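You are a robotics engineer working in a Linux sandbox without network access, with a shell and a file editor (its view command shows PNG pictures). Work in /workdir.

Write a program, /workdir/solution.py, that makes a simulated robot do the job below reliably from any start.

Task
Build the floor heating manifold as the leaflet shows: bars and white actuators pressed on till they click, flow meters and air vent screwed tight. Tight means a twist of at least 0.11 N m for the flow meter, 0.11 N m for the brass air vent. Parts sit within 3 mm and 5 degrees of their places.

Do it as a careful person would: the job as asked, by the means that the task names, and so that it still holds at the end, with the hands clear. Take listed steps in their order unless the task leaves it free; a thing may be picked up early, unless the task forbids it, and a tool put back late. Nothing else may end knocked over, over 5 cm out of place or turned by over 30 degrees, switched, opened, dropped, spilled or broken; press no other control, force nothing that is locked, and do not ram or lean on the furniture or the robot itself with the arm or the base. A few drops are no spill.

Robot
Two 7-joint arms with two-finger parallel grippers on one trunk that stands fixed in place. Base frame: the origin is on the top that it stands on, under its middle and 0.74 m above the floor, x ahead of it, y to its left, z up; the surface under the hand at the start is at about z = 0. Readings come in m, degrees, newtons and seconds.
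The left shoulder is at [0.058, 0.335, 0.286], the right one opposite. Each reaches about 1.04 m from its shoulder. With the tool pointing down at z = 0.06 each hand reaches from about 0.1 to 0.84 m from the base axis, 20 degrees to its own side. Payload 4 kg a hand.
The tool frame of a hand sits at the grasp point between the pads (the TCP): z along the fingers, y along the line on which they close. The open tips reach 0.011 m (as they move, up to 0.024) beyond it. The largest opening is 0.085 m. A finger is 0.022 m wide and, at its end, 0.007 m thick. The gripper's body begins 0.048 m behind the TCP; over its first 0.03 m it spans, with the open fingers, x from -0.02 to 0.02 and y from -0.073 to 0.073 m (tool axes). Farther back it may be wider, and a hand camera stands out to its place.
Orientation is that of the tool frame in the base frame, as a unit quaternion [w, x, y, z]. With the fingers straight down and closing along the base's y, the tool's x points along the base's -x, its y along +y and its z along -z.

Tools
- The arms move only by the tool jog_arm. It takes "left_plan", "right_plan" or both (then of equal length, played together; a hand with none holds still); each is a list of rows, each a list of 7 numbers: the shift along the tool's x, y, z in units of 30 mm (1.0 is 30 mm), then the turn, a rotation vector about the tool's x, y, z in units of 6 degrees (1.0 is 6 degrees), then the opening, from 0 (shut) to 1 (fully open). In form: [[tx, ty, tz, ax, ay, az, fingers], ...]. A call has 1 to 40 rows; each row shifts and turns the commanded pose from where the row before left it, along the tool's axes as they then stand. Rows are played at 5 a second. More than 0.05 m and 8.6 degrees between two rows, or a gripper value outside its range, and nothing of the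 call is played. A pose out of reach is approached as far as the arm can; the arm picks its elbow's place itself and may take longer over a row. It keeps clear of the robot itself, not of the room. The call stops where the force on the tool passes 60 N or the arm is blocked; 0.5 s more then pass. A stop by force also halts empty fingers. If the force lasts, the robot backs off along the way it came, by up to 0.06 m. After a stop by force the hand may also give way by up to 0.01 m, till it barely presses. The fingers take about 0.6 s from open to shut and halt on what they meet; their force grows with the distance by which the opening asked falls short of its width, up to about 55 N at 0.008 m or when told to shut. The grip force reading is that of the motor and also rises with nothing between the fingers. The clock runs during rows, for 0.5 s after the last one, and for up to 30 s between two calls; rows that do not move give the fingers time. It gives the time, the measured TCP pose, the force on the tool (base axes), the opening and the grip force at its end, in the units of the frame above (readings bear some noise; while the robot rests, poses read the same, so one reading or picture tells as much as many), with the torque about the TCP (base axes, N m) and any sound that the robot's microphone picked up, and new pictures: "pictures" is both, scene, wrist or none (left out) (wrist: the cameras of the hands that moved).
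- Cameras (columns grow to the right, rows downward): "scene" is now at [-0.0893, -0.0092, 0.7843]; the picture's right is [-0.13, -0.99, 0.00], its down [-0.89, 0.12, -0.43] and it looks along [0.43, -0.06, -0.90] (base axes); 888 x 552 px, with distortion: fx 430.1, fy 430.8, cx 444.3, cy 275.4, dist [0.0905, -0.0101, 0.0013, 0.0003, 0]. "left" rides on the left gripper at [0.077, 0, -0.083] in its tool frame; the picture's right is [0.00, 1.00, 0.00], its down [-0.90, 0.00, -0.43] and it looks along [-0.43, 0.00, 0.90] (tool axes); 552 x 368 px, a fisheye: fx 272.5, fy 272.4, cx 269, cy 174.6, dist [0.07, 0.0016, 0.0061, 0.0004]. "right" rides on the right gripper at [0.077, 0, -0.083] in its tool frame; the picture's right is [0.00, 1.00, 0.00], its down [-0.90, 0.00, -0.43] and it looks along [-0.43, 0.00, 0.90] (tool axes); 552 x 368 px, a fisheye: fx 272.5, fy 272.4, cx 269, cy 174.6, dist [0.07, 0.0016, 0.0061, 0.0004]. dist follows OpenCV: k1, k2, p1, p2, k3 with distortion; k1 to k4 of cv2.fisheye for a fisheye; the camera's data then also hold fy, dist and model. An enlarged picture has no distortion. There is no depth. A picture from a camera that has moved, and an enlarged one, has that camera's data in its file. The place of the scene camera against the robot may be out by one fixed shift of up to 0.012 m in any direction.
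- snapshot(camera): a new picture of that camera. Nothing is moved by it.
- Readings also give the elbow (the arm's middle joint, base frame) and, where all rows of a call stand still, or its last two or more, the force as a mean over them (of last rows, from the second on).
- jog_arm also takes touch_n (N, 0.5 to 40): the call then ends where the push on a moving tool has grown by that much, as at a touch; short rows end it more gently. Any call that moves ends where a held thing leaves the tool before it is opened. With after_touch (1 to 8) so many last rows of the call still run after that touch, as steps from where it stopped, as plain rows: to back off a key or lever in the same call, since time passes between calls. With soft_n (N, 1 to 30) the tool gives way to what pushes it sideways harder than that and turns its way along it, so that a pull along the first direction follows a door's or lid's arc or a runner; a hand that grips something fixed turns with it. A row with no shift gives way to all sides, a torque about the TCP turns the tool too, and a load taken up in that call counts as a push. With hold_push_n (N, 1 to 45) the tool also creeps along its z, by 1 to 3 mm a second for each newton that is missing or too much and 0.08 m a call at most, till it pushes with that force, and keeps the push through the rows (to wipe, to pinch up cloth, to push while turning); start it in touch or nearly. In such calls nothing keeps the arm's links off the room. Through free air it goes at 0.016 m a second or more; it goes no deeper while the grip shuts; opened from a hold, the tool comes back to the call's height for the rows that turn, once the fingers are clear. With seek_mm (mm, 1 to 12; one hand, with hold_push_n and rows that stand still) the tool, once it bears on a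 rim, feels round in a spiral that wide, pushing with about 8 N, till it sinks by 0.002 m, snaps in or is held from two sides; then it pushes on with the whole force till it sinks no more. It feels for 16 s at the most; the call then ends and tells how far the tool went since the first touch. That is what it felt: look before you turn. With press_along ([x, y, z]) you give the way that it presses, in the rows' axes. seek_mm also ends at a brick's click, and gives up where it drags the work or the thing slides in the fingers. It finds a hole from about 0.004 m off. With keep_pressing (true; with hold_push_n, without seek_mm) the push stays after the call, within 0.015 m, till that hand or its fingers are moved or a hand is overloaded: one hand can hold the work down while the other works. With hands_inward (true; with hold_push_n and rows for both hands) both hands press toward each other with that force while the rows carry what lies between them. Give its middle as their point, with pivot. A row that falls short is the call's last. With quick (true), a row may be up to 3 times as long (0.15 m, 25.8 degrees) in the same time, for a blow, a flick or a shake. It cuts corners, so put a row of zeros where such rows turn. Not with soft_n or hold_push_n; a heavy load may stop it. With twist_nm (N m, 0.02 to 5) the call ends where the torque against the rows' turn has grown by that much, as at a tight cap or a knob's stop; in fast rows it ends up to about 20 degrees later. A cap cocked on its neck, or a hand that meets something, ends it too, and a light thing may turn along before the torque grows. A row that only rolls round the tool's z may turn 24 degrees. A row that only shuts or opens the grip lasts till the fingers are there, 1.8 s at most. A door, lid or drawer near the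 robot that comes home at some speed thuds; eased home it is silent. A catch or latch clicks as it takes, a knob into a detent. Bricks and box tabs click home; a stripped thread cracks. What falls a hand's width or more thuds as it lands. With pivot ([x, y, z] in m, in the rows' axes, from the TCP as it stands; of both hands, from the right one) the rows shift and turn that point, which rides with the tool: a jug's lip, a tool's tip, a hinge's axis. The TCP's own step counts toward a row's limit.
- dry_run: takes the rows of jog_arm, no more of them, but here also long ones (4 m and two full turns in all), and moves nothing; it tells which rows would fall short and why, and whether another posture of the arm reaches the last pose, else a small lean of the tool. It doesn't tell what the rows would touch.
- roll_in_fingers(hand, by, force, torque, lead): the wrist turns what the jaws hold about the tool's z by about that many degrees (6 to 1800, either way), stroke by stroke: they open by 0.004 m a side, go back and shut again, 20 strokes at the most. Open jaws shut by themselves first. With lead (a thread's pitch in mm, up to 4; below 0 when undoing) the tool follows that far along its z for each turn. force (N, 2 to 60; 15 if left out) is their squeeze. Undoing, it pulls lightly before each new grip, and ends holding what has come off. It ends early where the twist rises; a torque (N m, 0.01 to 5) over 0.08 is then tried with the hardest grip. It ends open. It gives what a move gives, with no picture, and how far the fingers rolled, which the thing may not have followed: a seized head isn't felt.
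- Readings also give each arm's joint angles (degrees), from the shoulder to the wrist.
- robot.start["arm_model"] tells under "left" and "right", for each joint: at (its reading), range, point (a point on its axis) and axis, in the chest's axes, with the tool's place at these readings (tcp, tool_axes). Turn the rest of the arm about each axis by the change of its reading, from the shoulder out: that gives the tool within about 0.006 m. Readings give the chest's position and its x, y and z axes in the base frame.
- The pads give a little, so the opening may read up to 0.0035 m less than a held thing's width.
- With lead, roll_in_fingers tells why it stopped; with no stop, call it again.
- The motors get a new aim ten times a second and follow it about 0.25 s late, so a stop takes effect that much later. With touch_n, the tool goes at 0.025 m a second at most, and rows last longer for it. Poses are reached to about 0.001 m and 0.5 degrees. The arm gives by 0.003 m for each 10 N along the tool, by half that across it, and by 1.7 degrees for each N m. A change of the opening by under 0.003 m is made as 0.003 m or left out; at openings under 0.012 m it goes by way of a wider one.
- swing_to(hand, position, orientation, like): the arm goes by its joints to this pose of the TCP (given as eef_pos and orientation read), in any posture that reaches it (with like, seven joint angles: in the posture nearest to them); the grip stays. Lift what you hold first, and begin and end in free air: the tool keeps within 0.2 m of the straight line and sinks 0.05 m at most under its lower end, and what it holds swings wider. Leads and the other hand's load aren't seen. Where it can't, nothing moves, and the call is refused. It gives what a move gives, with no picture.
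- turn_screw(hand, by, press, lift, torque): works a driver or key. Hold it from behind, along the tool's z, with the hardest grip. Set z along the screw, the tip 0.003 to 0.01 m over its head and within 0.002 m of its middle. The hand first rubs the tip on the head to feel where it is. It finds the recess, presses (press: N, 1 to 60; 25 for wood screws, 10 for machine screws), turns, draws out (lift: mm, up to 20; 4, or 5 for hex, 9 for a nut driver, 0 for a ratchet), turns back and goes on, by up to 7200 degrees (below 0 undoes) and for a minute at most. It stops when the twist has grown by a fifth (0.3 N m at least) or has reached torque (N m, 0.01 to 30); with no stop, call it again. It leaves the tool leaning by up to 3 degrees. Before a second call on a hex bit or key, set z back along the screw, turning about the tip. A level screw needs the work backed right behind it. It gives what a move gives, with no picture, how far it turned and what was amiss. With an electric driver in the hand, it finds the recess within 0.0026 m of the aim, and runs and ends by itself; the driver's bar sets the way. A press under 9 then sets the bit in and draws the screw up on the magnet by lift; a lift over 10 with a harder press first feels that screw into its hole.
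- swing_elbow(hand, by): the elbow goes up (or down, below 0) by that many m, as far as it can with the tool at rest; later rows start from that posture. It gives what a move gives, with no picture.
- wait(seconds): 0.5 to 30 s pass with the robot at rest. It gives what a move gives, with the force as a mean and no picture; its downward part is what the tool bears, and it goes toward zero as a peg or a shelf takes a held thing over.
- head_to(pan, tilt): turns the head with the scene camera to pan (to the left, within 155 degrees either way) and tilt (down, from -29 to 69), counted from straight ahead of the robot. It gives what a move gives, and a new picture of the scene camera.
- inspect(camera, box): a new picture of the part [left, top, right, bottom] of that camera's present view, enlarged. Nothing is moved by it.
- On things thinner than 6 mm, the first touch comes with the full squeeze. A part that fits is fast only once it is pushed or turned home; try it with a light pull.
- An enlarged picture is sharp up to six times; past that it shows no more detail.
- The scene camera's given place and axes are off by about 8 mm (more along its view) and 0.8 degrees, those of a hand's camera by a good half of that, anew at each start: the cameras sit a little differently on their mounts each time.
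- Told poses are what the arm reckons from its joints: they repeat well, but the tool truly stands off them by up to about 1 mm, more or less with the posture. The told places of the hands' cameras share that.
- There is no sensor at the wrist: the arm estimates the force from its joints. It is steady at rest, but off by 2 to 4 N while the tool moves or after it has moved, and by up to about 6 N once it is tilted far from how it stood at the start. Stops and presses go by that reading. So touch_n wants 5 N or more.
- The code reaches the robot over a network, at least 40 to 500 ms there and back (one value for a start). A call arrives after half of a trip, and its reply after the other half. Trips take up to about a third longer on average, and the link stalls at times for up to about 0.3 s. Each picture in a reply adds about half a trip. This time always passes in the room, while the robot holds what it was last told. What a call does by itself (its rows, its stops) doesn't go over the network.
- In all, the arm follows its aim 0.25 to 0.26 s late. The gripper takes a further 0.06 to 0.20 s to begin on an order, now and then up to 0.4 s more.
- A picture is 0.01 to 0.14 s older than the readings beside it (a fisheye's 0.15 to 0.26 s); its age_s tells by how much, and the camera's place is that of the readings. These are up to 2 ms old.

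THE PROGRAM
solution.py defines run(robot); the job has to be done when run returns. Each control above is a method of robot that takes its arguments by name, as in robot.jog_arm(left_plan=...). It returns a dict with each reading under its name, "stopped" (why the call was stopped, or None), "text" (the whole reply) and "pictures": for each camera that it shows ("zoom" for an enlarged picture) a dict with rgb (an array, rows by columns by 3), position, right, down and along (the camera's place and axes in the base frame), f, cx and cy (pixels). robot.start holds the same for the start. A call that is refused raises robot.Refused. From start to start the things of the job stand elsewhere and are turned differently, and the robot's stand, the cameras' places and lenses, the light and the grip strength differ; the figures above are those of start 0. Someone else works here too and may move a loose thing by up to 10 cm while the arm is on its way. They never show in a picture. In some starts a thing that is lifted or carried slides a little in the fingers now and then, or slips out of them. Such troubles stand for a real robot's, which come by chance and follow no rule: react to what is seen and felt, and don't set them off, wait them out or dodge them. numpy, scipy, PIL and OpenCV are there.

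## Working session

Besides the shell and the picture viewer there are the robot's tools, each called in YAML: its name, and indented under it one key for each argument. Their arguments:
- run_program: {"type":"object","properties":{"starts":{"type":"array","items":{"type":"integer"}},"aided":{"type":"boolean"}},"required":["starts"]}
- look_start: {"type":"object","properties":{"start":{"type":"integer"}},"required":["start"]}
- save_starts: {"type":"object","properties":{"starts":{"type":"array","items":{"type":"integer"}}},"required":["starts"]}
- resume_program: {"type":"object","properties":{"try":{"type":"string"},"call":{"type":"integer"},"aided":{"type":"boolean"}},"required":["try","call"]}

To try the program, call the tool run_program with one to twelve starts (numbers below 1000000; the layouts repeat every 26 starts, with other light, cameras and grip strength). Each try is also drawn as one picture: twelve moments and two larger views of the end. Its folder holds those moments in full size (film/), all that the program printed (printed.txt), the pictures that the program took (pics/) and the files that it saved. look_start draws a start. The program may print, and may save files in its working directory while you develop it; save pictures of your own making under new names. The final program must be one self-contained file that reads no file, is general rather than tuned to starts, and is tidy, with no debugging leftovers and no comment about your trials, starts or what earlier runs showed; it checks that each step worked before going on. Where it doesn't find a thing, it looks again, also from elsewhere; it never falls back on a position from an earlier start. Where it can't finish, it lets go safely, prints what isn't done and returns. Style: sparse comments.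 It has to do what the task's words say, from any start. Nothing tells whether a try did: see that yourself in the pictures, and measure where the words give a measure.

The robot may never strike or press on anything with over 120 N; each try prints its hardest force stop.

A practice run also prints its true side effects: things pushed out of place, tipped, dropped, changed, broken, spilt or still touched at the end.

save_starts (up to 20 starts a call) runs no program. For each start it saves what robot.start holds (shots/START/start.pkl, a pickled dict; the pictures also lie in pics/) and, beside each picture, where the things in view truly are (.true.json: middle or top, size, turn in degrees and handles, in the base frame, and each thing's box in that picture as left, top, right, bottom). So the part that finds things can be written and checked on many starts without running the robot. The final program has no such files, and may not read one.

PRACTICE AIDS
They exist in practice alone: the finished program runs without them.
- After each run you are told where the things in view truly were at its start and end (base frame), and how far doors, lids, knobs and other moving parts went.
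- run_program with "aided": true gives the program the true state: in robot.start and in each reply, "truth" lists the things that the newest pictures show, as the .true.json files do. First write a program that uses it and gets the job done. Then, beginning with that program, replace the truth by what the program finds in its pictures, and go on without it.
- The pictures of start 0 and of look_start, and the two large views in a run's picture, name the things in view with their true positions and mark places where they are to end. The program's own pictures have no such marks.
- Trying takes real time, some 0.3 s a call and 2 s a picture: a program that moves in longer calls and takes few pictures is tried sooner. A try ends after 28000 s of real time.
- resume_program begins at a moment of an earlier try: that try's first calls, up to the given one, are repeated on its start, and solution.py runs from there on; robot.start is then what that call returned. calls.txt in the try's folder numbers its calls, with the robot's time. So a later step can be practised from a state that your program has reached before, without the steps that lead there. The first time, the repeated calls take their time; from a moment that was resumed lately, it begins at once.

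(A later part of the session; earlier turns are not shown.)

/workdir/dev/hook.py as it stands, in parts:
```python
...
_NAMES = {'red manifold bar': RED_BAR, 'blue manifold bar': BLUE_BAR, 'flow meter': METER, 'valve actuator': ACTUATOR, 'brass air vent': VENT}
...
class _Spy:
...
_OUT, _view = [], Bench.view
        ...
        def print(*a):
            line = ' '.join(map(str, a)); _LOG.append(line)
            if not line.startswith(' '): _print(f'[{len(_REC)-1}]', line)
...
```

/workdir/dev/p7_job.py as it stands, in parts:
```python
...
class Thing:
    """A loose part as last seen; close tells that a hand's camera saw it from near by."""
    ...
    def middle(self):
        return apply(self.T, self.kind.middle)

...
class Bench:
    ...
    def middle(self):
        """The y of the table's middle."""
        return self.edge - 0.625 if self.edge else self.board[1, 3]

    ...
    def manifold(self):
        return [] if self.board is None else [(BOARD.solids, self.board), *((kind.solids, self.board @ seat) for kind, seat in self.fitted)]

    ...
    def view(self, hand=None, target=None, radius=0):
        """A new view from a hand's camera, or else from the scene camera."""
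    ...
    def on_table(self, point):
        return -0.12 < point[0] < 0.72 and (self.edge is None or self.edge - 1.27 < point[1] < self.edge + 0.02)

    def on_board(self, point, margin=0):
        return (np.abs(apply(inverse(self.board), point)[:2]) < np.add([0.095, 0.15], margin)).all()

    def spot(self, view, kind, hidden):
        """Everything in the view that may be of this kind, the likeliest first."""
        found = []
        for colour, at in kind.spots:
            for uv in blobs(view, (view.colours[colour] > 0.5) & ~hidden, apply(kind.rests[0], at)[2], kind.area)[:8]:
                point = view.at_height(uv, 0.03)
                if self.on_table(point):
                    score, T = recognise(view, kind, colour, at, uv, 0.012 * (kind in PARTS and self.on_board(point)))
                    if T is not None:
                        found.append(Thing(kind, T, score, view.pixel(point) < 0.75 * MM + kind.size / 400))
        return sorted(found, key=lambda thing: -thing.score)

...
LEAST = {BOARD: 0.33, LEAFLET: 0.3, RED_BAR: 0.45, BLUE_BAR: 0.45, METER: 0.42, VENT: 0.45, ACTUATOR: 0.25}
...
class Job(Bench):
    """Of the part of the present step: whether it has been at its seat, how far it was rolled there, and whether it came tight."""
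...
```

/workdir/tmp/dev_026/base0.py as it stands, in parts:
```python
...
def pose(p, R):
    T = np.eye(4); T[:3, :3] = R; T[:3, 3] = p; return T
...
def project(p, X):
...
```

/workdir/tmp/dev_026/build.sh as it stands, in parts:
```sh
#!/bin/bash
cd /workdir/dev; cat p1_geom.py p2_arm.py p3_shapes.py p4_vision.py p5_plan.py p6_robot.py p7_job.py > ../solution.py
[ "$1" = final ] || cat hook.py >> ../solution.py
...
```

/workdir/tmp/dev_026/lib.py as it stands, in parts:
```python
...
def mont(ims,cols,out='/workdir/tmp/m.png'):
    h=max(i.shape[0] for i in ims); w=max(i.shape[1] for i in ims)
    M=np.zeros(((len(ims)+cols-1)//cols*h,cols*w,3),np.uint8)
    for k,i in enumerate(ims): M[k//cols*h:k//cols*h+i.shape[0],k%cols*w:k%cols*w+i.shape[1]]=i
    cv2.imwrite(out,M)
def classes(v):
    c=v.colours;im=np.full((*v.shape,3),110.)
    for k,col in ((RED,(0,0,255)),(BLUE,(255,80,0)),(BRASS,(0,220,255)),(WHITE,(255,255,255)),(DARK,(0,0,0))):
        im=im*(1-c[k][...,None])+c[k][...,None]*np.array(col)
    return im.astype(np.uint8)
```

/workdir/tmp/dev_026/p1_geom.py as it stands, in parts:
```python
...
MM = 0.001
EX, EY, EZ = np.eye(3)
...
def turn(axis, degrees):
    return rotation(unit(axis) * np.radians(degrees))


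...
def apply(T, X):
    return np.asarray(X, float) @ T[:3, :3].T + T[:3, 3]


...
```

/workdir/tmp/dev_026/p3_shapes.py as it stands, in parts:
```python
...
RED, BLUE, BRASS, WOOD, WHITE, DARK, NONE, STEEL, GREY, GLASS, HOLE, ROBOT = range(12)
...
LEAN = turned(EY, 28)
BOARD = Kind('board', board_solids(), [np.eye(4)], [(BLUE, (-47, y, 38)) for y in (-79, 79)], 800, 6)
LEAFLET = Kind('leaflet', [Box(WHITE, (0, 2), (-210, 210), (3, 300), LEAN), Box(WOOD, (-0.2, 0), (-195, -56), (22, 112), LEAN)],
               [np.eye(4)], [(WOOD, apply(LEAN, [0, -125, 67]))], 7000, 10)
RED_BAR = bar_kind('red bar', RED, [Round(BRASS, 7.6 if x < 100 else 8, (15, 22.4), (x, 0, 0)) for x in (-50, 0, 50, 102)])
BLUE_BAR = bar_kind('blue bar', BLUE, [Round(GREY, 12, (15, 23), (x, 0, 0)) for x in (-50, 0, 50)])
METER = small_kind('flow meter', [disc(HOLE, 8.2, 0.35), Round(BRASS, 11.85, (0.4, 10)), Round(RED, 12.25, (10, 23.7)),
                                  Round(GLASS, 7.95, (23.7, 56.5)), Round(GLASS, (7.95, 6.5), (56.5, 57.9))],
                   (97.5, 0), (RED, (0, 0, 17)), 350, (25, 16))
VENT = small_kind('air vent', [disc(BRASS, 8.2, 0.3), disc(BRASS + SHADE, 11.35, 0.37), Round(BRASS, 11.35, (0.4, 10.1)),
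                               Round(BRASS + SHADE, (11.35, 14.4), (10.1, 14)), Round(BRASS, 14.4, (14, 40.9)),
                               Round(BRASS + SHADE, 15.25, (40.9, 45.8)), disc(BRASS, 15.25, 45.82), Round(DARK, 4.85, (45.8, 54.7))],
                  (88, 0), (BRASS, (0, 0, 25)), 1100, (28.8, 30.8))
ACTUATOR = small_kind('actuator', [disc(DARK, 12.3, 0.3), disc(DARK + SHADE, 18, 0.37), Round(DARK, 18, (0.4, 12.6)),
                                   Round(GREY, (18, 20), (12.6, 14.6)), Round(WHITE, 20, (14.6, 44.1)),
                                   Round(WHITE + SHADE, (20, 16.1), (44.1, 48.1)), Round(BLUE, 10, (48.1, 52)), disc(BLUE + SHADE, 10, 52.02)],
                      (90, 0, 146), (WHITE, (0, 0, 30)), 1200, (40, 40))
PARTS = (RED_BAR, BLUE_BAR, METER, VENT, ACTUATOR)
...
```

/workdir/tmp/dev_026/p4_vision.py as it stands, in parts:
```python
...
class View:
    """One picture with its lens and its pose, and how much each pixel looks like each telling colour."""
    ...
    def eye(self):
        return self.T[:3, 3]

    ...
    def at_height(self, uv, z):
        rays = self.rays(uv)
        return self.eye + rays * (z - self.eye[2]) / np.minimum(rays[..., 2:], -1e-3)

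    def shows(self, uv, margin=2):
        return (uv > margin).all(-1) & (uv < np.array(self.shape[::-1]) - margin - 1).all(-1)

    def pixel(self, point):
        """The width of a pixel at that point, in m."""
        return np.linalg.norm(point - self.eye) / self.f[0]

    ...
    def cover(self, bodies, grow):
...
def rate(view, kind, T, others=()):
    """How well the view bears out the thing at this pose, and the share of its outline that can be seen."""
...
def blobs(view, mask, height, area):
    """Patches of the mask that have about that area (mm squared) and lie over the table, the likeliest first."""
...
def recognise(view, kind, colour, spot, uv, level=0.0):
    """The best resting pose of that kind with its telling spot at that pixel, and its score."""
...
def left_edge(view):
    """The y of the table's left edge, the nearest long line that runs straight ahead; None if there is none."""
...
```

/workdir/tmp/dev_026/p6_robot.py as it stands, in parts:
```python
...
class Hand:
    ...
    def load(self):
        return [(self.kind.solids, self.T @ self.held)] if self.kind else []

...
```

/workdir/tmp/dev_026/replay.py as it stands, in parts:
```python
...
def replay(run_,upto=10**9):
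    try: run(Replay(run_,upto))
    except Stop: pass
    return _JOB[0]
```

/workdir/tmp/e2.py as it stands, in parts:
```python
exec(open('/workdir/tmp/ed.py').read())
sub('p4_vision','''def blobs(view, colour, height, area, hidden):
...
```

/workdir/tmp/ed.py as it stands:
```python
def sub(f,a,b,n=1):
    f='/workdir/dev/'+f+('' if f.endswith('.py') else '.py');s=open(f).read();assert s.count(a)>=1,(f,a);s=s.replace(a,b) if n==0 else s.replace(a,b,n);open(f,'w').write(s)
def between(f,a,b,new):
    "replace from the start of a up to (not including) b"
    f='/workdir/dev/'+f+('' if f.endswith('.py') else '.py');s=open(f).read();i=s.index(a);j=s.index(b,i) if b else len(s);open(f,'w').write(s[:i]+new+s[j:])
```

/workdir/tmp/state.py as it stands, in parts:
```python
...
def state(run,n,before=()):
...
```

```bash
cd /workdir; cat > tmp/t_leaf3.py <<'E'
exec(open('/workdir/dev/lib.py').read())
S=pickle.load(open('/workdir/tmp/scenes.pkl','rb'))
ims=[]
for name,n,p,T,hands,pan,*_ in S:
    if name!='026_start1012': continue
    p=dict(p,rgb=cv2.imdecode(p['rgb'],1));v=View(p);kind=LEAFLET;colour,at=kind.spots[0];res=[]
    bs=blobs(v,v.colours[colour]>0.5,apply(kind.rests[0],at)[2],kind.area)
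    im=classes(v)
    for uv in bs[:8]:
        s,T=recognise(v,kind,colour,at,uv)
        res.append((uv.round().tolist(),round(float(s),2),None if T is None else (T[:2,3]*1000).round().tolist()))
        cv2.circle(im,tuple(uv.astype(int)),3,(255,0,255),-1)
    print(n,res)
    ims.append(cv2.resize(im[90:260,320:530],None,fx=3,fy=3,interpolation=cv2.INTER_NEAREST))
mont(ims,3)
E
OPENBLAS_NUM_THREADS=1 python3 tmp/t_leaf3.py
```

```text
10 [([729.0, 429.0], 0.19, [129.0, -544.0]), ([657.0, 248.0], 0.15, [473.0, -545.0]), ([490.0, 211.0], 0.21, [407.0, -149.0]), ([363.0, 161.0], 0.13, [628.0, 175.0]), ([450.0, 212.0], 0.29, [474.0, 98.0])]
11 [([729.0, 429.0], 0.18, [129.0, -544.0]), ([657.0, 248.0], 0.15, [472.0, -546.0]), ([367.0, 162.0], 0.14, [625.0, 171.0]), ([490.0, 212.0], 0.26, [472.0, 18.0]), ([470.0, 213.0], 0.64, [466.0, 52.0])]
15 [([729.0, 429.0], 0.18, [128.0, -544.0]), ([657.0, 248.0], 0.14, [475.0, -549.0]), ([490.0, 212.0], 0.27, [472.0, 17.0]), ([363.0, 161.0], 0.12, [628.0, 176.0]), ([470.0, 213.0], 0.64, [466.0, 52.0]), ([450.0, 212.0], 0.29, [474.0, 98.0])]
50 [([729.0, 429.0], 0.17, [128.0, -544.0]), ([657.0, 248.0], 0.14, [472.0, -544.0]), ([490.0, 212.0], 0.62, [463.0, 51.0]), ([363.0, 161.0], 0.12, [739.0, 384.0]), ([470.0, 213.0], 0.64, [466.0, 52.0]), ([450.0, 212.0], 0.29, [474.0, 98.0])]
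```

View /workdir/tmp/m.png

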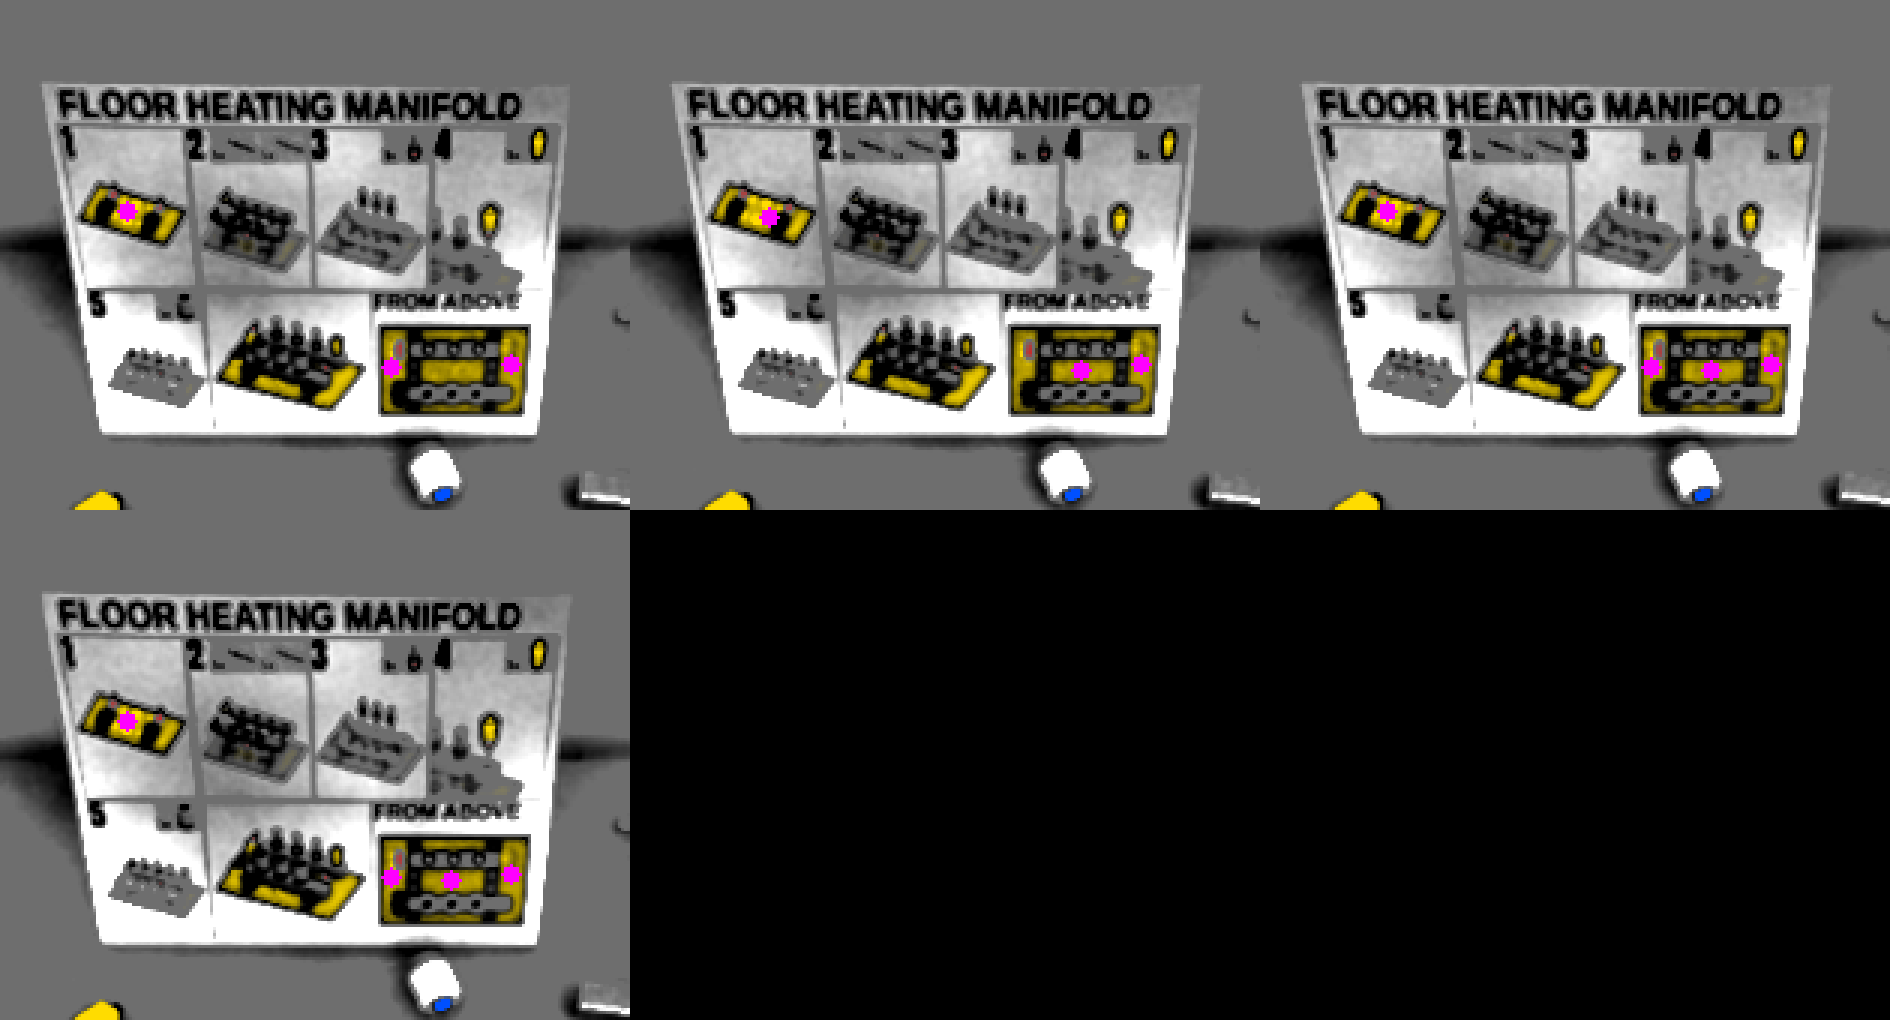

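```bash
cd /workdir; cat dev/t4.py; ls shots/0 shots/0/pics; python3 -c "
import json;print([ (t['name']) for t in json.load(open('shots/3/pics/000_scene.true.json'))] if 1 else 0)" 2>&1 | cut -c1-400
```

```text
exec(open('/workdir/dev/t3.py').read().split("if __name__")[0])
NAMES={'red manifold bar':RED_BAR,'blue manifold bar':BLUE_BAR,'flow meter':METER,'valve actuator':ACTUATOR,'brass air vent':VENT,'manifold leaflet':LEAFLET}
def spot(v,th):
    found=[];hid=v.cover(v.robot,0)
    for group in ([BOARD],[LEAFLET],[RED_BAR,BLUE_BAR],[METER,VENT,ACTUATOR]):
        c=[]
        for kind in group:
            for colour,at in kind.spots:
                for uv in blobs(v,colour,apply(kind.rests[0],at)[2],kind.area,hid):
                    sc,T=recognise(v,kind,colour,at,uv)
                    if T is not None: c.append((sc,kind,T))
        c.sort(key=lambda a:-a[0]);acc=[]
        for sc,kind,T in c:
            m=apply(T,kind.middle)
            t=[a for a in th if NAMES.get(a['name']) is kind];t=min(t,key=lambda a:np.linalg.norm(a['centre']-m)) if t else None
            ok=kind is BOARD and not acc or t is not None and np.linalg.norm((t['centre']-m)[:2])<.06
            d=T[:3,2] if kind.spins else T[:3,0]
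            if sc>.2: print(f"  {'ok ' if ok else 'BAD'} {kind.name} {sc:.2f}",(m*1000).round(),t and ((m-t['centre'])*1000).round(),t and round((np.degrees(np.arctan2(d[1],d[0]))-t['yaw']+180)%360-180), 'up' if T[2,2]>.9 and kind in PARTS else '')
            if ok and all(np.linalg.norm(m-apply(U,k.middle))>.02 for k,U in acc): acc.append((kind,T))
        found+=acc
        hid=hid|v.cover([(k.solids,T) for k,T in acc],3*MM)
    return found
if __name__=='__main__':
  ims=[]
  for i in map(int,sys.argv[2:]):
    s=pickle.load(open(f'shots/{i}/start.pkl','rb'));B=robot_bodies(s);c=sys.argv[1]
    v=View(s['pictures'][c],robot=B);t0=time.time()
    th=json.load(open(f'shots/{i}/pics/000_{c}.true.json'))['things']
    print(i);F=spot(v,th);print('  time',round(time.time()-t0,1),len(F))
    ims.append(draw(v,[(k.solids,T) for k,T in F],s['pictures'][c]['rgb'],step=.004))
  mont(ims,2)
shots/0:
pics
start.pkl

shots/0/pics:
000_left.json
000_left.png
000_left.true.json
000_right.json
000_right.png
000_right.true.json
000_scene.json
000_scene.png
000_scene.true.json
Traceback (most recent call last):
  File "<string>", line 2, in <module>
    import json;print([ (t['name']) for t in json.load(open('shots/3/pics/000_scene.true.json'))] if 1 else 0)
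                         ~^^^^^^^^
TypeError: string indices must be integers, not 'str'
```

save_starts:
  starts: [5000,5001,5002,5003,5004,5005,5006,5007,5008,5009,5010,5011,5012,5013,5014,5015,5016,5017,5018,5019]

```text
shots/5000: start.pkl, pics/000_scene.true.json, pics/000_right.true.json, pics/000_left.true.json
shots/5001: start.pkl, pics/000_scene.true.json, pics/000_right.true.json, pics/000_left.true.json
shots/5002: start.pkl, pics/000_scene.true.json, pics/000_right.true.json, pics/000_left.true.json
shots/5003: start.pkl, pics/000_scene.true.json, pics/000_right.true.json, pics/000_left.true.json
shots/5004: start.pkl, pics/000_scene.true.json, pics/000_right.true.json, pics/000_left.true.json
shots/5005: start.pkl, pics/000_scene.true.json, pics/000_right.true.json, pics/000_left.true.json
shots/5006: start.pkl, pics/000_scene.true.json, pics/000_right.true.json, pics/000_left.true.json
shots/5007: start.pkl, pics/000_scene.true.json, pics/000_right.true.json, pics/000_left.true.json
shots/5008: start.pkl, pics/000_scene.true.json, pics/000_right.true.json, pics/000_left.true.json
shots/5009: start.pkl, pics/000_scene.true.json, pics/000_right.true.json, pics/000_left.true.json
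shots/5010: start.pkl, pics/000_scene.true.json, pics/000_right.true.json, pics/000_left.true.json
shots/5011: start.pkl, pics/000_scene.true.json, pics/000_right.true.json, pics/000_left.true.json
shots/5012: start.pkl, pics/000_scene.true.json, pics/000_right.true.json, pics/000_left.true.json
shots/5013: start.pkl, pics/000_scene.true.json, pics/000_right.true.json, pics/000_left.true.json
shots/5014: start.pkl, pics/000_scene.true.json, pics/000_right.true.json, pics/000_left.true.json
shots/5015: start.pkl, pics/000_scene.true.json, pics/000_right.true.json, pics/000_left.true.json
shots/5016: start.pkl, pics/000_scene.true.json, pics/000_right.true.json, pics/000_left.true.json
shots/5017: start.pkl, pics/000_scene.true.json, pics/000_right.true.json, pics/000_left.true.json
shots/5018: start.pkl, pics/000_scene.true.json, pics/000_right.true.json, pics/000_left.true.json
shots/5019: start.pkl, pics/000_scene.true.json, pics/000_right.true.json, pics/000_left.true.json
```

save_starts:
  starts: [5020,5021,5022,5023,5024,5025,5026,5027,5028,5029,5030,5031,5032,5033,5034,5035,5036,5037,5038,5039]

```text
shots/5020: start.pkl, pics/000_scene.true.json, pics/000_right.true.json, pics/000_left.true.json
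shots/5021: start.pkl, pics/000_scene.true.json, pics/000_right.true.json, pics/000_left.true.json
shots/5022: start.pkl, pics/000_scene.true.json, pics/000_right.true.json, pics/000_left.true.json
shots/5023: start.pkl, pics/000_scene.true.json, pics/000_right.true.json, pics/000_left.true.json
shots/5024: start.pkl, pics/000_scene.true.json, pics/000_right.true.json, pics/000_left.true.json
shots/5025: start.pkl, pics/000_scene.true.json, pics/000_right.true.json, pics/000_left.true.json
shots/5026: start.pkl, pics/000_scene.true.json, pics/000_right.true.json, pics/000_left.true.json
shots/5027: start.pkl, pics/000_scene.true.json, pics/000_right.true.json, pics/000_left.true.json
shots/5028: start.pkl, pics/000_scene.true.json, pics/000_right.true.json, pics/000_left.true.json
shots/5029: start.pkl, pics/000_scene.true.json, pics/000_right.true.json, pics/000_left.true.json
shots/5030: start.pkl, pics/000_scene.true.json, pics/000_right.true.json, pics/000_left.true.json
shots/5031: start.pkl, pics/000_scene.true.json, pics/000_right.true.json, pics/000_left.true.json
shots/5032: start.pkl, pics/000_scene.true.json, pics/000_right.true.json, pics/000_left.true.json
shots/5033: start.pkl, pics/000_scene.true.json, pics/000_right.true.json, pics/000_left.true.json
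shots/5034: start.pkl, pics/000_scene.true.json, pics/000_right.true.json, pics/000_left.true.json
shots/5035: start.pkl, pics/000_scene.true.json, pics/000_right.true.json, pics/000_left.true.json
shots/5036: start.pkl, pics/000_scene.true.json, pics/000_right.true.json, pics/000_left.true.json
shots/5037: start.pkl, pics/000_scene.true.json, pics/000_right.true.json, pics/000_left.true.json
shots/5038: start.pkl, pics/000_scene.true.json, pics/000_right.true.json, pics/000_left.true.json
shots/5039: start.pkl, pics/000_scene.true.json, pics/000_right.true.json, pics/000_left.true.json
```

```bash
cd /workdir; ls shots | wc -l; python3 -c "
import json
j=json.load(open('shots/5003/pics/000_scene.true.json'));print(j.keys());print([t['name'] for t in j['things']]);print([t for t in j['things'] if 'leaf' in t['name'] or 'board' in t['name']])" | cut -c1-900; diff -q dev tmp/dev_026 | head; grep -n "def take" -A6 dev/p6_robot.py
```

```text
66
dict_keys(['time_s', 'things'])
['red manifold bar', 'blue manifold bar', 'flow meter', 'valve actuator', 'flow meter', 'valve actuator', 'flow meter', 'valve actuator', 'brass air vent', 'manifold leaflet']
[{'name': 'manifold leaflet', 'centre': [0.559, -0.124, 0.133], 'size': [0.42, 0.193, 0.265], 'yaw': -92.0, 'tilt': 0, 'foot_top_z': [0.0, 0.265], 'box': [296, 30, 477, 209]}]
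120:    def take(self, kind, held, width, from_top):
121-        self.fingers(0)
122-        if not width - 5 * MM < self.width < width + 4 * MM:
123-            raise Trouble(f'the fingers shut to {self.width / MM:.0f} mm on the {kind.name}')
124-        self.kind, self.held, self.grip, self.from_top = kind, held, self.width, from_top
125-
126-    def let_go(self, play):
```

```bash
cd /workdir; cat > tmp/t_spot.py <<'E'
exec(open('/workdir/dev/replay.py').read())
def job(i):
    class R: pass
    R.start=pickle.load(open(f'/workdir/shots/{i}/start.pkl','rb'));R.Refused=Refused
    R.snapshot=staticmethod(lambda camera:{'pictures':{camera:R.start['pictures'][camera]}})
    return Job(R),json.load(open(f'/workdir/shots/{i}/pics/000_scene.true.json'))['things']
if __name__=='__main__':
  for i in sys.argv[1:]:
    j,th=job(i);v=_view(j);t0=time.process_time();hid=v.cover(v.robot,0);j.edge=left_edge(v);o=[]
    t=[a for a in th if 'leaf' in a['name']]
    for kind in (BOARD,LEAFLET):
        f=j.spot(v,kind,hid)
        if not f: o.append('none');continue
        other=max([a.score for a in f if np.linalg.norm(a.middle-f[0].middle)>.03],default=0)
        e=''
        if kind is LEAFLET and t: e=((apply(f[0].T,[.0965,0,0])-t[0]['centre'])[:2]*1000).round()
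        o.append(f'{f[0].score:.2f}/{other:.2f} seen {rate(v,kind,f[0].T)[1]:.2f} {e}')
    print(i,'edge',j.edge and round(j.edge,2),'board',o[0],'leaflet',o[1],f'{time.process_time()-t0:.0f}s',flush=True)
E
export OPENBLAS_NUM_THREADS=1; (python3 tmp/t_spot.py $(seq 5000 5019) > tmp/a.txt &  python3 tmp/t_spot.py $(seq 5020 5039) > tmp/b.txt; wait); cat tmp/a.txt tmp/b.txt
```

```text
5000 edge None board 0.51/0.23 seen 1.00  leaflet 0.60/0.22 seen 0.90 [ 7. -9.] 6s
5001 edge 0.45 board 0.46/0.21 seen 1.00  leaflet 0.55/0.25 seen 0.93 [-3.  8.] 7s
5002 edge 0.45 board 0.49/0.23 seen 1.00  leaflet 0.55/0.21 seen 0.71 [19. -6.] 8s
5003 edge 0.55 board 0.48/0.24 seen 1.00  leaflet 0.53/0.29 seen 0.85 [-8. 20.] 7s
5004 edge 0.42 board 0.51/0.24 seen 1.00  leaflet 0.55/0.24 seen 0.90 [ 16. -13.] 7s
5005 edge 0.46 board 0.50/0.21 seen 1.00  leaflet 0.59/0.23 seen 0.90 [ 2. 21.] 6s
5006 edge 0.64 board 0.52/0.23 seen 1.00  leaflet 0.58/0.32 seen 0.81 [15. -7.] 7s
5007 edge 0.44 board 0.48/0.20 seen 1.00  leaflet 0.60/0.21 seen 0.93 [-8. -3.] 5s
5008 edge 0.37 board 0.43/0.34 seen 0.99  leaflet 0.52/0.25 seen 0.88 [-11.   0.] 8s
5009 edge None board 0.50/0.30 seen 1.00  leaflet 0.70/0.32 seen 0.70 [ 5. -4.] 6s
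5010 edge 0.4 board 0.50/0.23 seen 1.00  leaflet 0.61/0.28 seen 0.69 [ 0. 14.] 7s
5011 edge 0.45 board 0.52/0.23 seen 1.00  leaflet 0.60/0.18 seen 0.90 [18. 12.] 6s
5012 edge 0.69 board 0.55/0.26 seen 1.00  leaflet 0.63/0.35 seen 0.89 [ 37. -12.] 9s
5013 edge 0.43 board 0.50/0.20 seen 1.00  leaflet 0.62/0.22 seen 0.91 [-11.  -9.] 5s
5014 edge 0.39 board 0.44/0.23 seen 1.00  leaflet 0.53/0.33 seen 0.89 [-4.  8.] 5s
5015 edge 0.43 board 0.46/0.22 seen 1.00  leaflet 0.62/0.28 seen 0.85 [-2. 13.] 9s
5016 edge 0.67 board 0.53/0.28 seen 1.00  leaflet 0.63/0.29 seen 0.94 [-3. -9.] 7s
5017 edge 0.47 board 0.50/0.21 seen 1.00  leaflet 0.49/0.25 seen 0.93 [16. 11.] 5s
5018 edge 0.55 board 0.53/0.27 seen 1.00  leaflet 0.60/0.22 seen 0.87 [ 3. 10.] 9s
5019 edge 0.53 board 0.55/0.25 seen 1.00  leaflet 0.67/0.24 seen 0.89 [  6. -18.] 8s
5020 edge 0.53 board 0.51/0.27 seen 1.00  leaflet 0.54/0.27 seen 0.88 [-23.   5.] 6s
5021 edge 0.45 board 0.47/0.23 seen 1.00  leaflet 0.53/0.25 seen 0.90 [-16.  12.] 6s
5022 edge 0.66 board 0.55/0.23 seen 1.00  leaflet 0.56/0.24 seen 0.89 [ 7. 10.] 7s
5023 edge 0.42 board 0.50/0.25 seen 0.99  leaflet 0.27/0.13 seen 0.91 [18. 11.] 4s
5024 edge None board 0.48/0.20 seen 1.00  leaflet 0.51/0.19 seen 0.89 [-23.   8.] 6s
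5025 edge None board 0.55/0.22 seen 1.00  leaflet 0.64/0.29 seen 0.89 [-3. -2.] 7s
5026 edge None board 0.41/0.22 seen 1.00  leaflet 0.26/0.12 seen 0.83 [  5. -49.] 4s
5027 edge 0.45 board 0.51/0.24 seen 1.00  leaflet 0.65/0.29 seen 0.91 [-9.  8.] 6s
5028 edge 0.43 board 0.53/0.23 seen 1.00  leaflet 0.62/0.32 seen 1.00  7s
5029 edge 0.53 board 0.51/0.29 seen 1.00  leaflet 0.58/0.29 seen 0.88 [-6. -2.] 7s
5030 edge 0.44 board 0.54/0.23 seen 1.00  leaflet 0.63/0.25 seen 0.86 [ 8. -1.] 6s
5031 edge 0.43 board 0.47/0.22 seen 1.00  leaflet 0.64/0.24 seen 0.81 [ -7. -11.] 6s
5032 edge 0.61 board 0.52/0.22 seen 1.00  leaflet 0.60/0.26 seen 0.81 [ 13. -14.] 7s
5033 edge 0.44 board 0.51/0.24 seen 1.00  leaflet 0.56/0.27 seen 0.81 [-7.  7.] 6s
5034 edge 0.39 board 0.48/0.25 seen 0.99  leaflet 0.62/0.24 seen 0.90 [-2. -3.] 8s
5035 edge 0.56 board 0.51/0.22 seen 1.00  leaflet 0.22/0.11 seen 0.91 [ 13. -31.] 6s
5036 edge 0.39 board 0.52/0.27 seen 1.00  leaflet 0.66/0.27 seen 0.74 [-4. -6.] 7s
5037 edge 0.46 board 0.50/0.23 seen 1.00  leaflet 0.63/0.27 seen 0.93 [18.  5.] 10s
5038 edge 0.7 board 0.55/0.29 seen 1.00  leaflet 0.59/0.23 seen 0.90 [13. -8.] 9s
5039 edge 0.45 board 0.56/0.24 seen 1.00  leaflet 0.64/0.31 seen 0.88 [ 5. 13.] 7s
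```

```bash
cd /workdir; cat > tmp/t_cls.py <<'E'
exec(open('/workdir/tmp/t_spot.py').read().split("if __name__")[0])
ims=[]
for i in sys.argv[1:]:
    j,th=job(i);v=_view(j);rgb=j.link.state['pictures']['scene']['rgb']
    ims+=[np.ascontiguousarray(rgb[:400,60:830,::-1]),classes(v)[:400,60:830]]
mont(ims,2)
E
OPENBLAS_NUM_THREADS=1 python3 tmp/t_cls.py 5023 5026 5035
```

```text
(no output)
```

View /workdir/tmp/m.png

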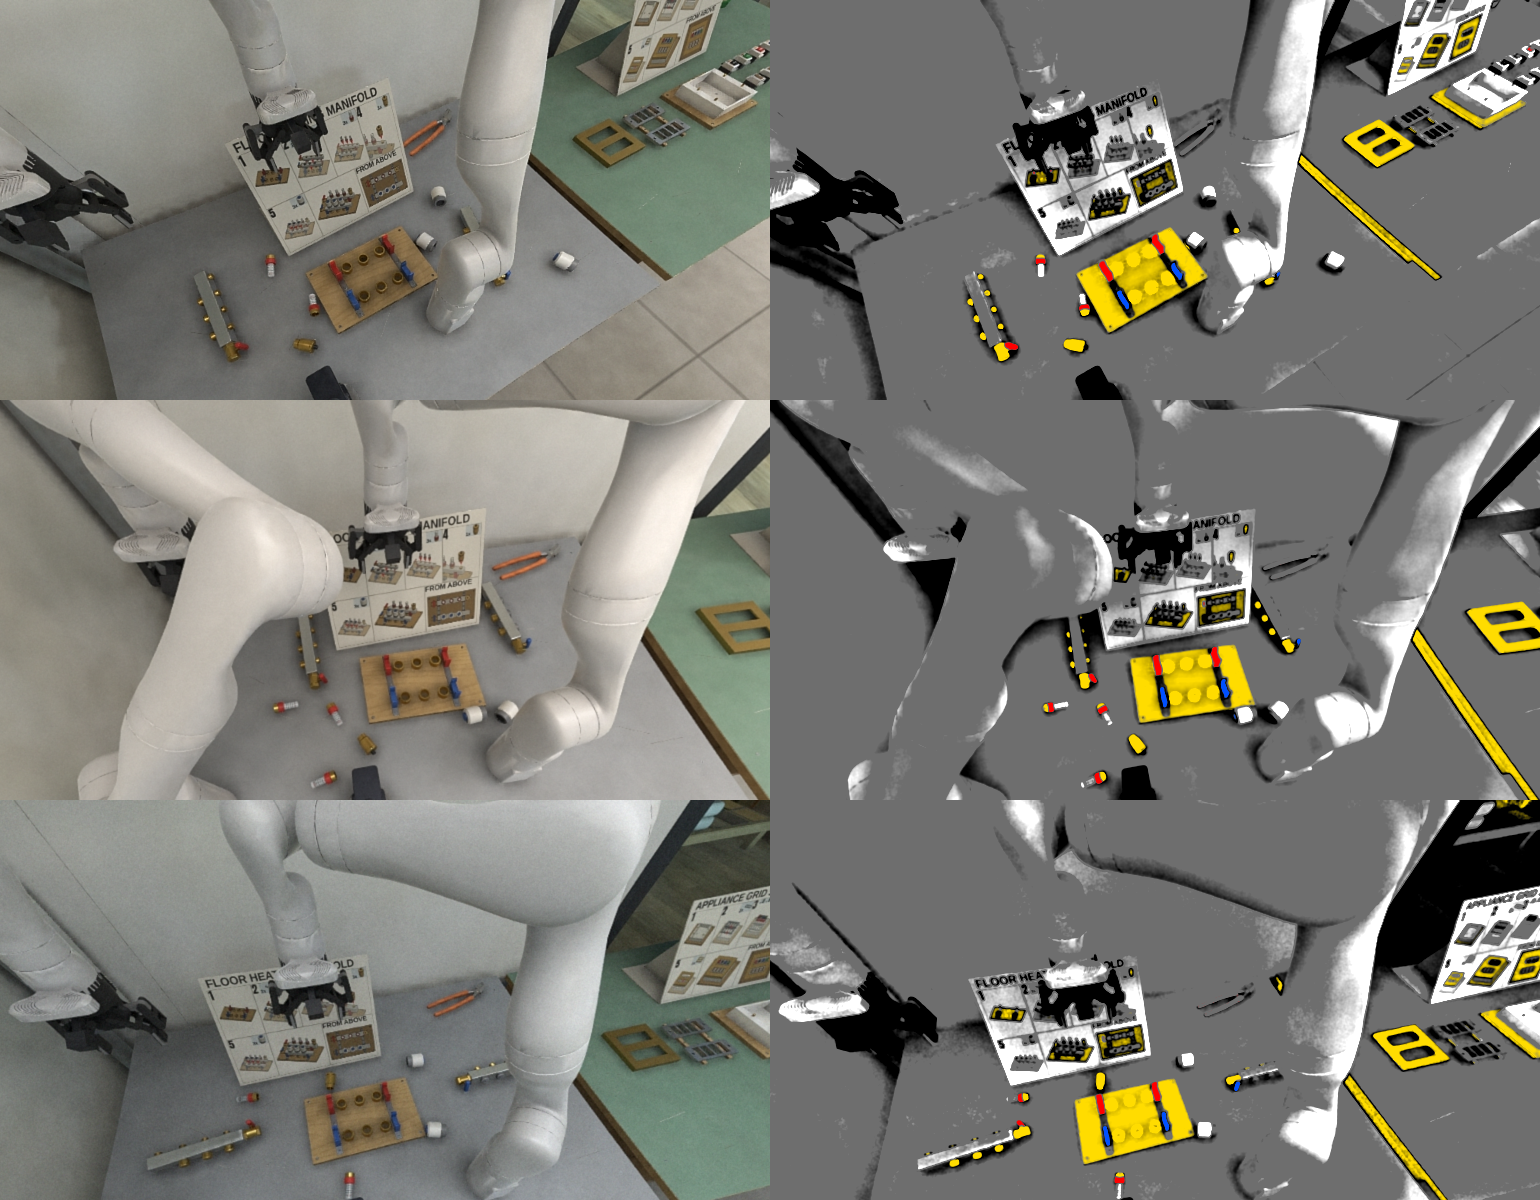

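```bash
cd /workdir; cat > tmp/e1.py <<'E'
exec(open('/workdir/tmp/ed.py').read())
sub('p3_shapes',"[np.eye(4)], [(WOOD, apply(LEAN, [0, -125, 67]))], 7000, 10)","[np.eye(4)], [(WOOD, apply(LEAN, [0, y, 67])) for y in (-170, -125, -80)], 2800, 10)")
sub('p7_job',"""            for uv in blobs(view, (view.colours[colour] > 0.5) & ~hidden, apply(kind.rests[0], at)[2], kind.area)[:8]:
                point = view.at_height(uv, 0.03)
                if self.on_table(point):
                    score, T = recognise(view, kind, colour, at, uv, 0.012 * (kind in PARTS and self.on_board(point)))
                    if T is not None:
                        found.append(Thing(kind, T, score, view.pixel(point) < 0.75 * MM + kind.size / 400))
""","""            patches = blobs(view, (view.colours[colour] > 0.5) & ~hidden, apply(kind.rests[0], at)[2], kind.area)
            for uv, point in [(uv, point) for uv, point in zip(patches, view.at_height(patches, 0.03)) if self.on_table(point)][:8]:
                score, T = recognise(view, kind, colour, at, uv, 0.012 * (kind in PARTS and self.on_board(point)))
                if T is not None:
                    found.append(Thing(kind, T, score, view.pixel(point) < 0.75 * MM + kind.size / 400))
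""")
E
python3 tmp/e1.py; export OPENBLAS_NUM_THREADS=1; (python3 tmp/t_spot.py $(seq 5000 5019) > tmp/a.txt &  python3 tmp/t_spot.py $(seq 5020 5039) > tmp/b.txt; wait); cat tmp/a.txt tmp/b.txt | sed 's/edge.*leaflet//' | paste - -
```

```text
5000  0.60/0.25 seen 0.90 [ 7. -9.] 10s	5001  0.56/0.25 seen 0.93 [-3.  8.] 10s
5002  0.55/0.32 seen 0.71 [19. -6.] 13s	5003  0.54/0.30 seen 0.85 [-8. 20.] 11s
5004  0.56/0.30 seen 0.89 [ 15. -13.] 11s	5005  0.60/0.27 seen 0.90 [ 3. 21.] 10s
5006  0.58/0.32 seen 0.81 [15. -7.] 10s	5007  0.61/0.24 seen 0.93 [-7. -3.] 9s
5008  0.53/0.34 seen 0.88 [-10.   0.] 12s	5009  0.70/0.35 seen 0.70 [ 5. -4.] 10s
5010  0.61/0.28 seen 0.69 [ 0. 14.] 10s	5011  0.60/0.32 seen 0.90 [18. 12.] 10s
5012  0.64/0.35 seen 0.89 [ 41. -13.] 11s	5013  0.62/0.32 seen 0.90 [ -9. -10.] 8s
5014  0.53/0.33 seen 0.89 [-4.  8.] 9s	5015  0.62/0.28 seen 0.85 [-1. 13.] 12s
5016  0.63/0.32 seen 0.94 [-3. -9.] 10s	5017  0.49/0.25 seen 0.93 [16. 11.] 9s
5018  0.60/0.29 seen 0.87 [ 3. 10.] 13s	5019  0.67/0.27 seen 0.89 [  7. -18.] 12s
5020  0.54/0.35 seen 0.88 [-23.   5.] 11s	5021  0.54/0.25 seen 0.90 [-16.  12.] 10s
5022  0.56/0.28 seen 0.89 [ 7. 10.] 11s	5023  0.55/0.27 seen 0.91 [-17.  22.] 9s
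5024  0.53/0.27 seen 0.90 [-19.   7.] 10s	5025  0.64/0.33 seen 0.89 [-3. -2.] 11s
5026  0.55/0.31 seen 0.78 [-4. -4.] 9s	5027  0.65/0.29 seen 0.91 [-9.  8.] 10s
5028  0.62/0.42 seen 1.00  10s	5029  0.58/0.29 seen 0.88 [-6. -2.] 10s
5030  0.63/0.31 seen 0.86 [ 8. -1.] 11s	5031  0.65/0.26 seen 0.81 [ -7. -11.] 10s
5032  0.60/0.34 seen 0.81 [ 14. -14.] 10s	5033  0.56/0.34 seen 0.81 [-7.  7.] 10s
5034  0.64/0.26 seen 0.90 [-1. -3.] 12s	5035  0.58/0.28 seen 0.91 [ 8. 12.] 10s
5036  0.66/0.36 seen 0.74 [-3. -6.] 11s	5037  0.63/0.32 seen 0.93 [18.  5.] 13s
5038  0.60/0.34 seen 0.90 [11. -7.] 12s	5039  0.64/0.31 seen 0.88 [ 5. 13.] 10s
```

```bash
cd /workdir; cat > tmp/t_parts.py <<'E'
exec(open('/workdir/tmp/t_spot.py').read().split("if __name__")[0])
SH={RED_BAR:'R',BLUE_BAR:'B',METER:'m',VENT:'v',ACTUATOR:'a'}
for i in sys.argv[1:]:
    j,th=job(i);v=_view(j);j.edge=left_edge(v)
    hid=v.cover(v.robot,0)
    j.board=j.spot(v,BOARD,hid)[0].T
    t=[a for a in th if 'leaf' in a['name']]
    j.leaflet=pose(np.array(t[0]['centre'])*[1,1,0],turn(EZ,t[0]['yaw']+90))@pose([-.0965,0,0]) if t else pose([2,0,0])
    line=str(i)
    for cam,hand in (('scene',None),('left',j.hands[0]),('right',j.hands[1])):
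        th=json.load(open(f'/workdir/shots/{i}/pics/000_{cam}.true.json'))['things']
        v=_view(j,hand);fixed=[*j.manifold(),(LEAFLET.solids,j.leaflet)]
        hidden=v.cover([*v.robot,*fixed[1:],(BOARD.solids[3:],j.board)],2*MM);line+=f' |{cam[0]}'
        for kind in PARTS:
            T_=[a for a in th if _NAMES.get(a['name']) is kind]
            if not T_: continue
            f=j.spot(v,kind,hidden)
            for a in T_:
                P=pose(a['centre'],turn(EZ,a['yaw']))
                pts=apply(P,np.array([[1,1,0],[1,-1,0],[-1,1,0],[-1,-1,0],[0,0,0]])*np.array(a['size'])/2)
                uv=v.project(pts)
                if not v.shows(uv).all() or hidden[uv[:,1].astype(int),uv[:,0].astype(int)].any(): continue
                s=max([x.score for x in f if np.linalg.norm((x.middle-a['centre'])[:2])<.035],default=0)
                line+=f" {SH[kind]}{s*100:.0f}"+('!' if s<max(LEAST[kind],.4 if hand else 0) else '')
    print(line,flush=True)
E
export OPENBLAS_NUM_THREADS=1; (timeout 570 python3 tmp/t_parts.py $(seq 5000 5019) > tmp/a.txt 2>&1 &  timeout 570 python3 tmp/t_parts.py $(seq 5020 5039) > tmp/b.txt 2>&1; wait); cat tmp/a.txt tmp/b.txt
```

```text
5000 |s R77 m75 m61 m76 v64 a48 |l R64 |r
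5001 |s R77 m73 m72 m77 v55 a42 a52 a46 |l m69 m83 |r R65 m60 m67 a58 a42
5002 |s R66 m57 m61 m80 v62 a57 |l m77 |r R68 v65
5003 |s R72 m81 m60 m83 v71 a47 |l m78 |r R74 m64
5004 |s R78 m72 m68 m55 v66 a45 |l R75 |r
5005 |s R73 m50 m54 m61 v55 a44 |l R71 m62 v67 |r R57 m53 v65
5006 |s B66 m71 m61 v58 a39 a46 a38 |l R55 m54 |r R75 B62 m76 v62 a65 a48
5007 |s R74 m56 m61 m78 |l R71 m57 |r R60
5008 |s R70 m75 m77 m64 |l m68 |r R78 m64
5009 |s m81 m80 m68 v66 a47 a44 |l R74 m85 v56 |r R55 m55 v61 a59
5010 |s R80 m80 m61 m78 v70 |l R73 m54 m72 v54 |r R74 m69 m82 v59
5011 |s R69 m56 m69 m72 v71 a63 a43 |l R62 m48 m65 v58 |r R64 m59 m79 v63 a47
5012 |s B0! m65 m84 m85 a70 a0! a64 |l m64 m72 v44! |r B64 m61 m72 v57 a39! a48
5013 |s R78 m57 m57 m67 v66 a41 |l R53 v63 |r v63
5014 |s R66 m52 m78 m79 v62 a49 a52 |l R74 m59 v56 |r m70 v58 a39!
5015 |s R73 m55 m59 m62 v63 a65 |l m52 |r R63 m56 a44
5020 |s R80 m59 m73 m62 v68 a54 a47 |l m75 |r R63 m75 a39! a49 a50
5021 |s R70 m57 m59 m71 v56 a45 a61 |l m48 m61 m52 |r m71 m82 m80
5022 |s B59 m73 m55 m76 v65 a47 a61 a38 |l m77 |r R58 B42! m53 m54 a35! a50
5023 |s R79 m59 m71 m76 v68 a0! a0! |l m74 |r m64 a36!
5024 |s m71 m75 m66 v59 a53 a45 |l m77 v66 |r R78 m79 v51 a64 a42
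5025 |s m81 m58 m71 v67 a49 a43 |l R76 m74 |r R56 m54 a57
5026 |s m72 m54 m72 v64 a46 |l R82 m59 |r
5027 |s R81 m77 m76 m79 v61 a45 a58 a51 |l m75 m73 |r m68 a52 a50
5028 |s R70 m57 m58 m76 v63 a57 |l m69 |r
5029 |s R65 m75 m55 m79 v67 a45 |l R59 m56 |r R81 m65
5030 |s R79 m80 m68 m57 v65 a46 |l |r
5031 |s R80 m64 m55 m66 v57 a48 a40 |l R77 m64 v71 |r R61 m58 v62
5032 |s B71 m76 m61 v55 a42 a53 a58 |l m47 |r R68 m69 v56 a41 a54
5033 |s R72 m63 m59 m75 v65 |l |r R65 B56 m68
5034 |s R72 m70 m64 m63 |l R63 m71 m60 m50 |r R76 m56 a44
5035 |s R62 m72 m65 m54 v65 a50 a45 |l m69 v51 |r R75 m62 v66 a59
```

```bash
cd /workdir; cat > tmp/t_parts2.py <<'E'
exec(open('/workdir/tmp/t_spot.py').read().split("if __name__")[0])
ims=[]
for i,kinds in (('5012',(BLUE_BAR,ACTUATOR)),('5023',(ACTUATOR,))):
    j,th=job(i);v=_view(j);j.edge=left_edge(v)
    hid=v.cover(v.robot,0)
    j.board=j.spot(v,BOARD,hid)[0].T;j.leaflet=j.spot(v,LEAFLET,hid)[0].T
    v=_view(j);fixed=[*j.manifold(),(LEAFLET.solids,j.leaflet)]
    hidden=v.cover([*v.robot,*fixed[1:],(BOARD.solids[3:],j.board)],2*MM)
    im=classes(v);im[hidden]//=2
    for kind in kinds:
        print(i,kind.name,[np.round(a['centre'],2).tolist() for a in th if _NAMES.get(a['name']) is kind],[(round(float(x.score),2),x.middle.round(2).tolist()) for x in j.spot(v,kind,hidden)])
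        colour,at=kind.spots[0]
        for uv in blobs(v,(v.colours[colour]>.5)&~hidden,.02,kind.area): cv2.circle(im,tuple(uv.astype(int)),3,(255,0,255),-1)
    ims+=[np.ascontiguousarray(j.link.state['pictures']['scene']['rgb'][:420,:,::-1]),im[:420]]
mont(ims,2)
E
OPENBLAS_NUM_THREADS=1 python3 tmp/t_parts2.py
```

```text
5012 blue bar [[0.36, -0.42, 0.02]] [(0.75, [0.4, -0.43, 0.02]), (0.26, [0.01, 0.02, 0.02]), (0.21, [0.29, -0.36, 0.02])]
5012 actuator [[0.23, -0.27, 0.02], [0.47, -0.26, 0.02], [0.09, 0.09, 0.02]] [(0.7, [0.26, -0.28, 0.02]), (0.64, [0.12, 0.08, 0.02]), (0.46, [0.2, 0.42, 0.02]), (0.42, [0.51, -0.28, 0.02]), (0.28, [0.35, 0.26, 0.03]), (0.24, [0.62, 0.26, 0.02]), (0.21, [0.31, -0.38, 0.02]), (0.21, [0.31, 0.33, 0.03])]
5023 actuator [[0.25, -0.4, 0.02], [0.37, -0.52, 0.02], [0.02, -0.68, 0.02]] [(0.54, [0.34, -0.5, 0.02]), (0.48, [0.23, -0.37, 0.02]), (0.42, [-0.01, -0.64, 0.02]), (0.39, [0.01, -0.33, 0.02]), (0.25, [0.02, 0.26, 0.02]), (0.25, [0.23, -0.03, 0.03]), (0.25, [0.38, 0.02, 0.03])]
```

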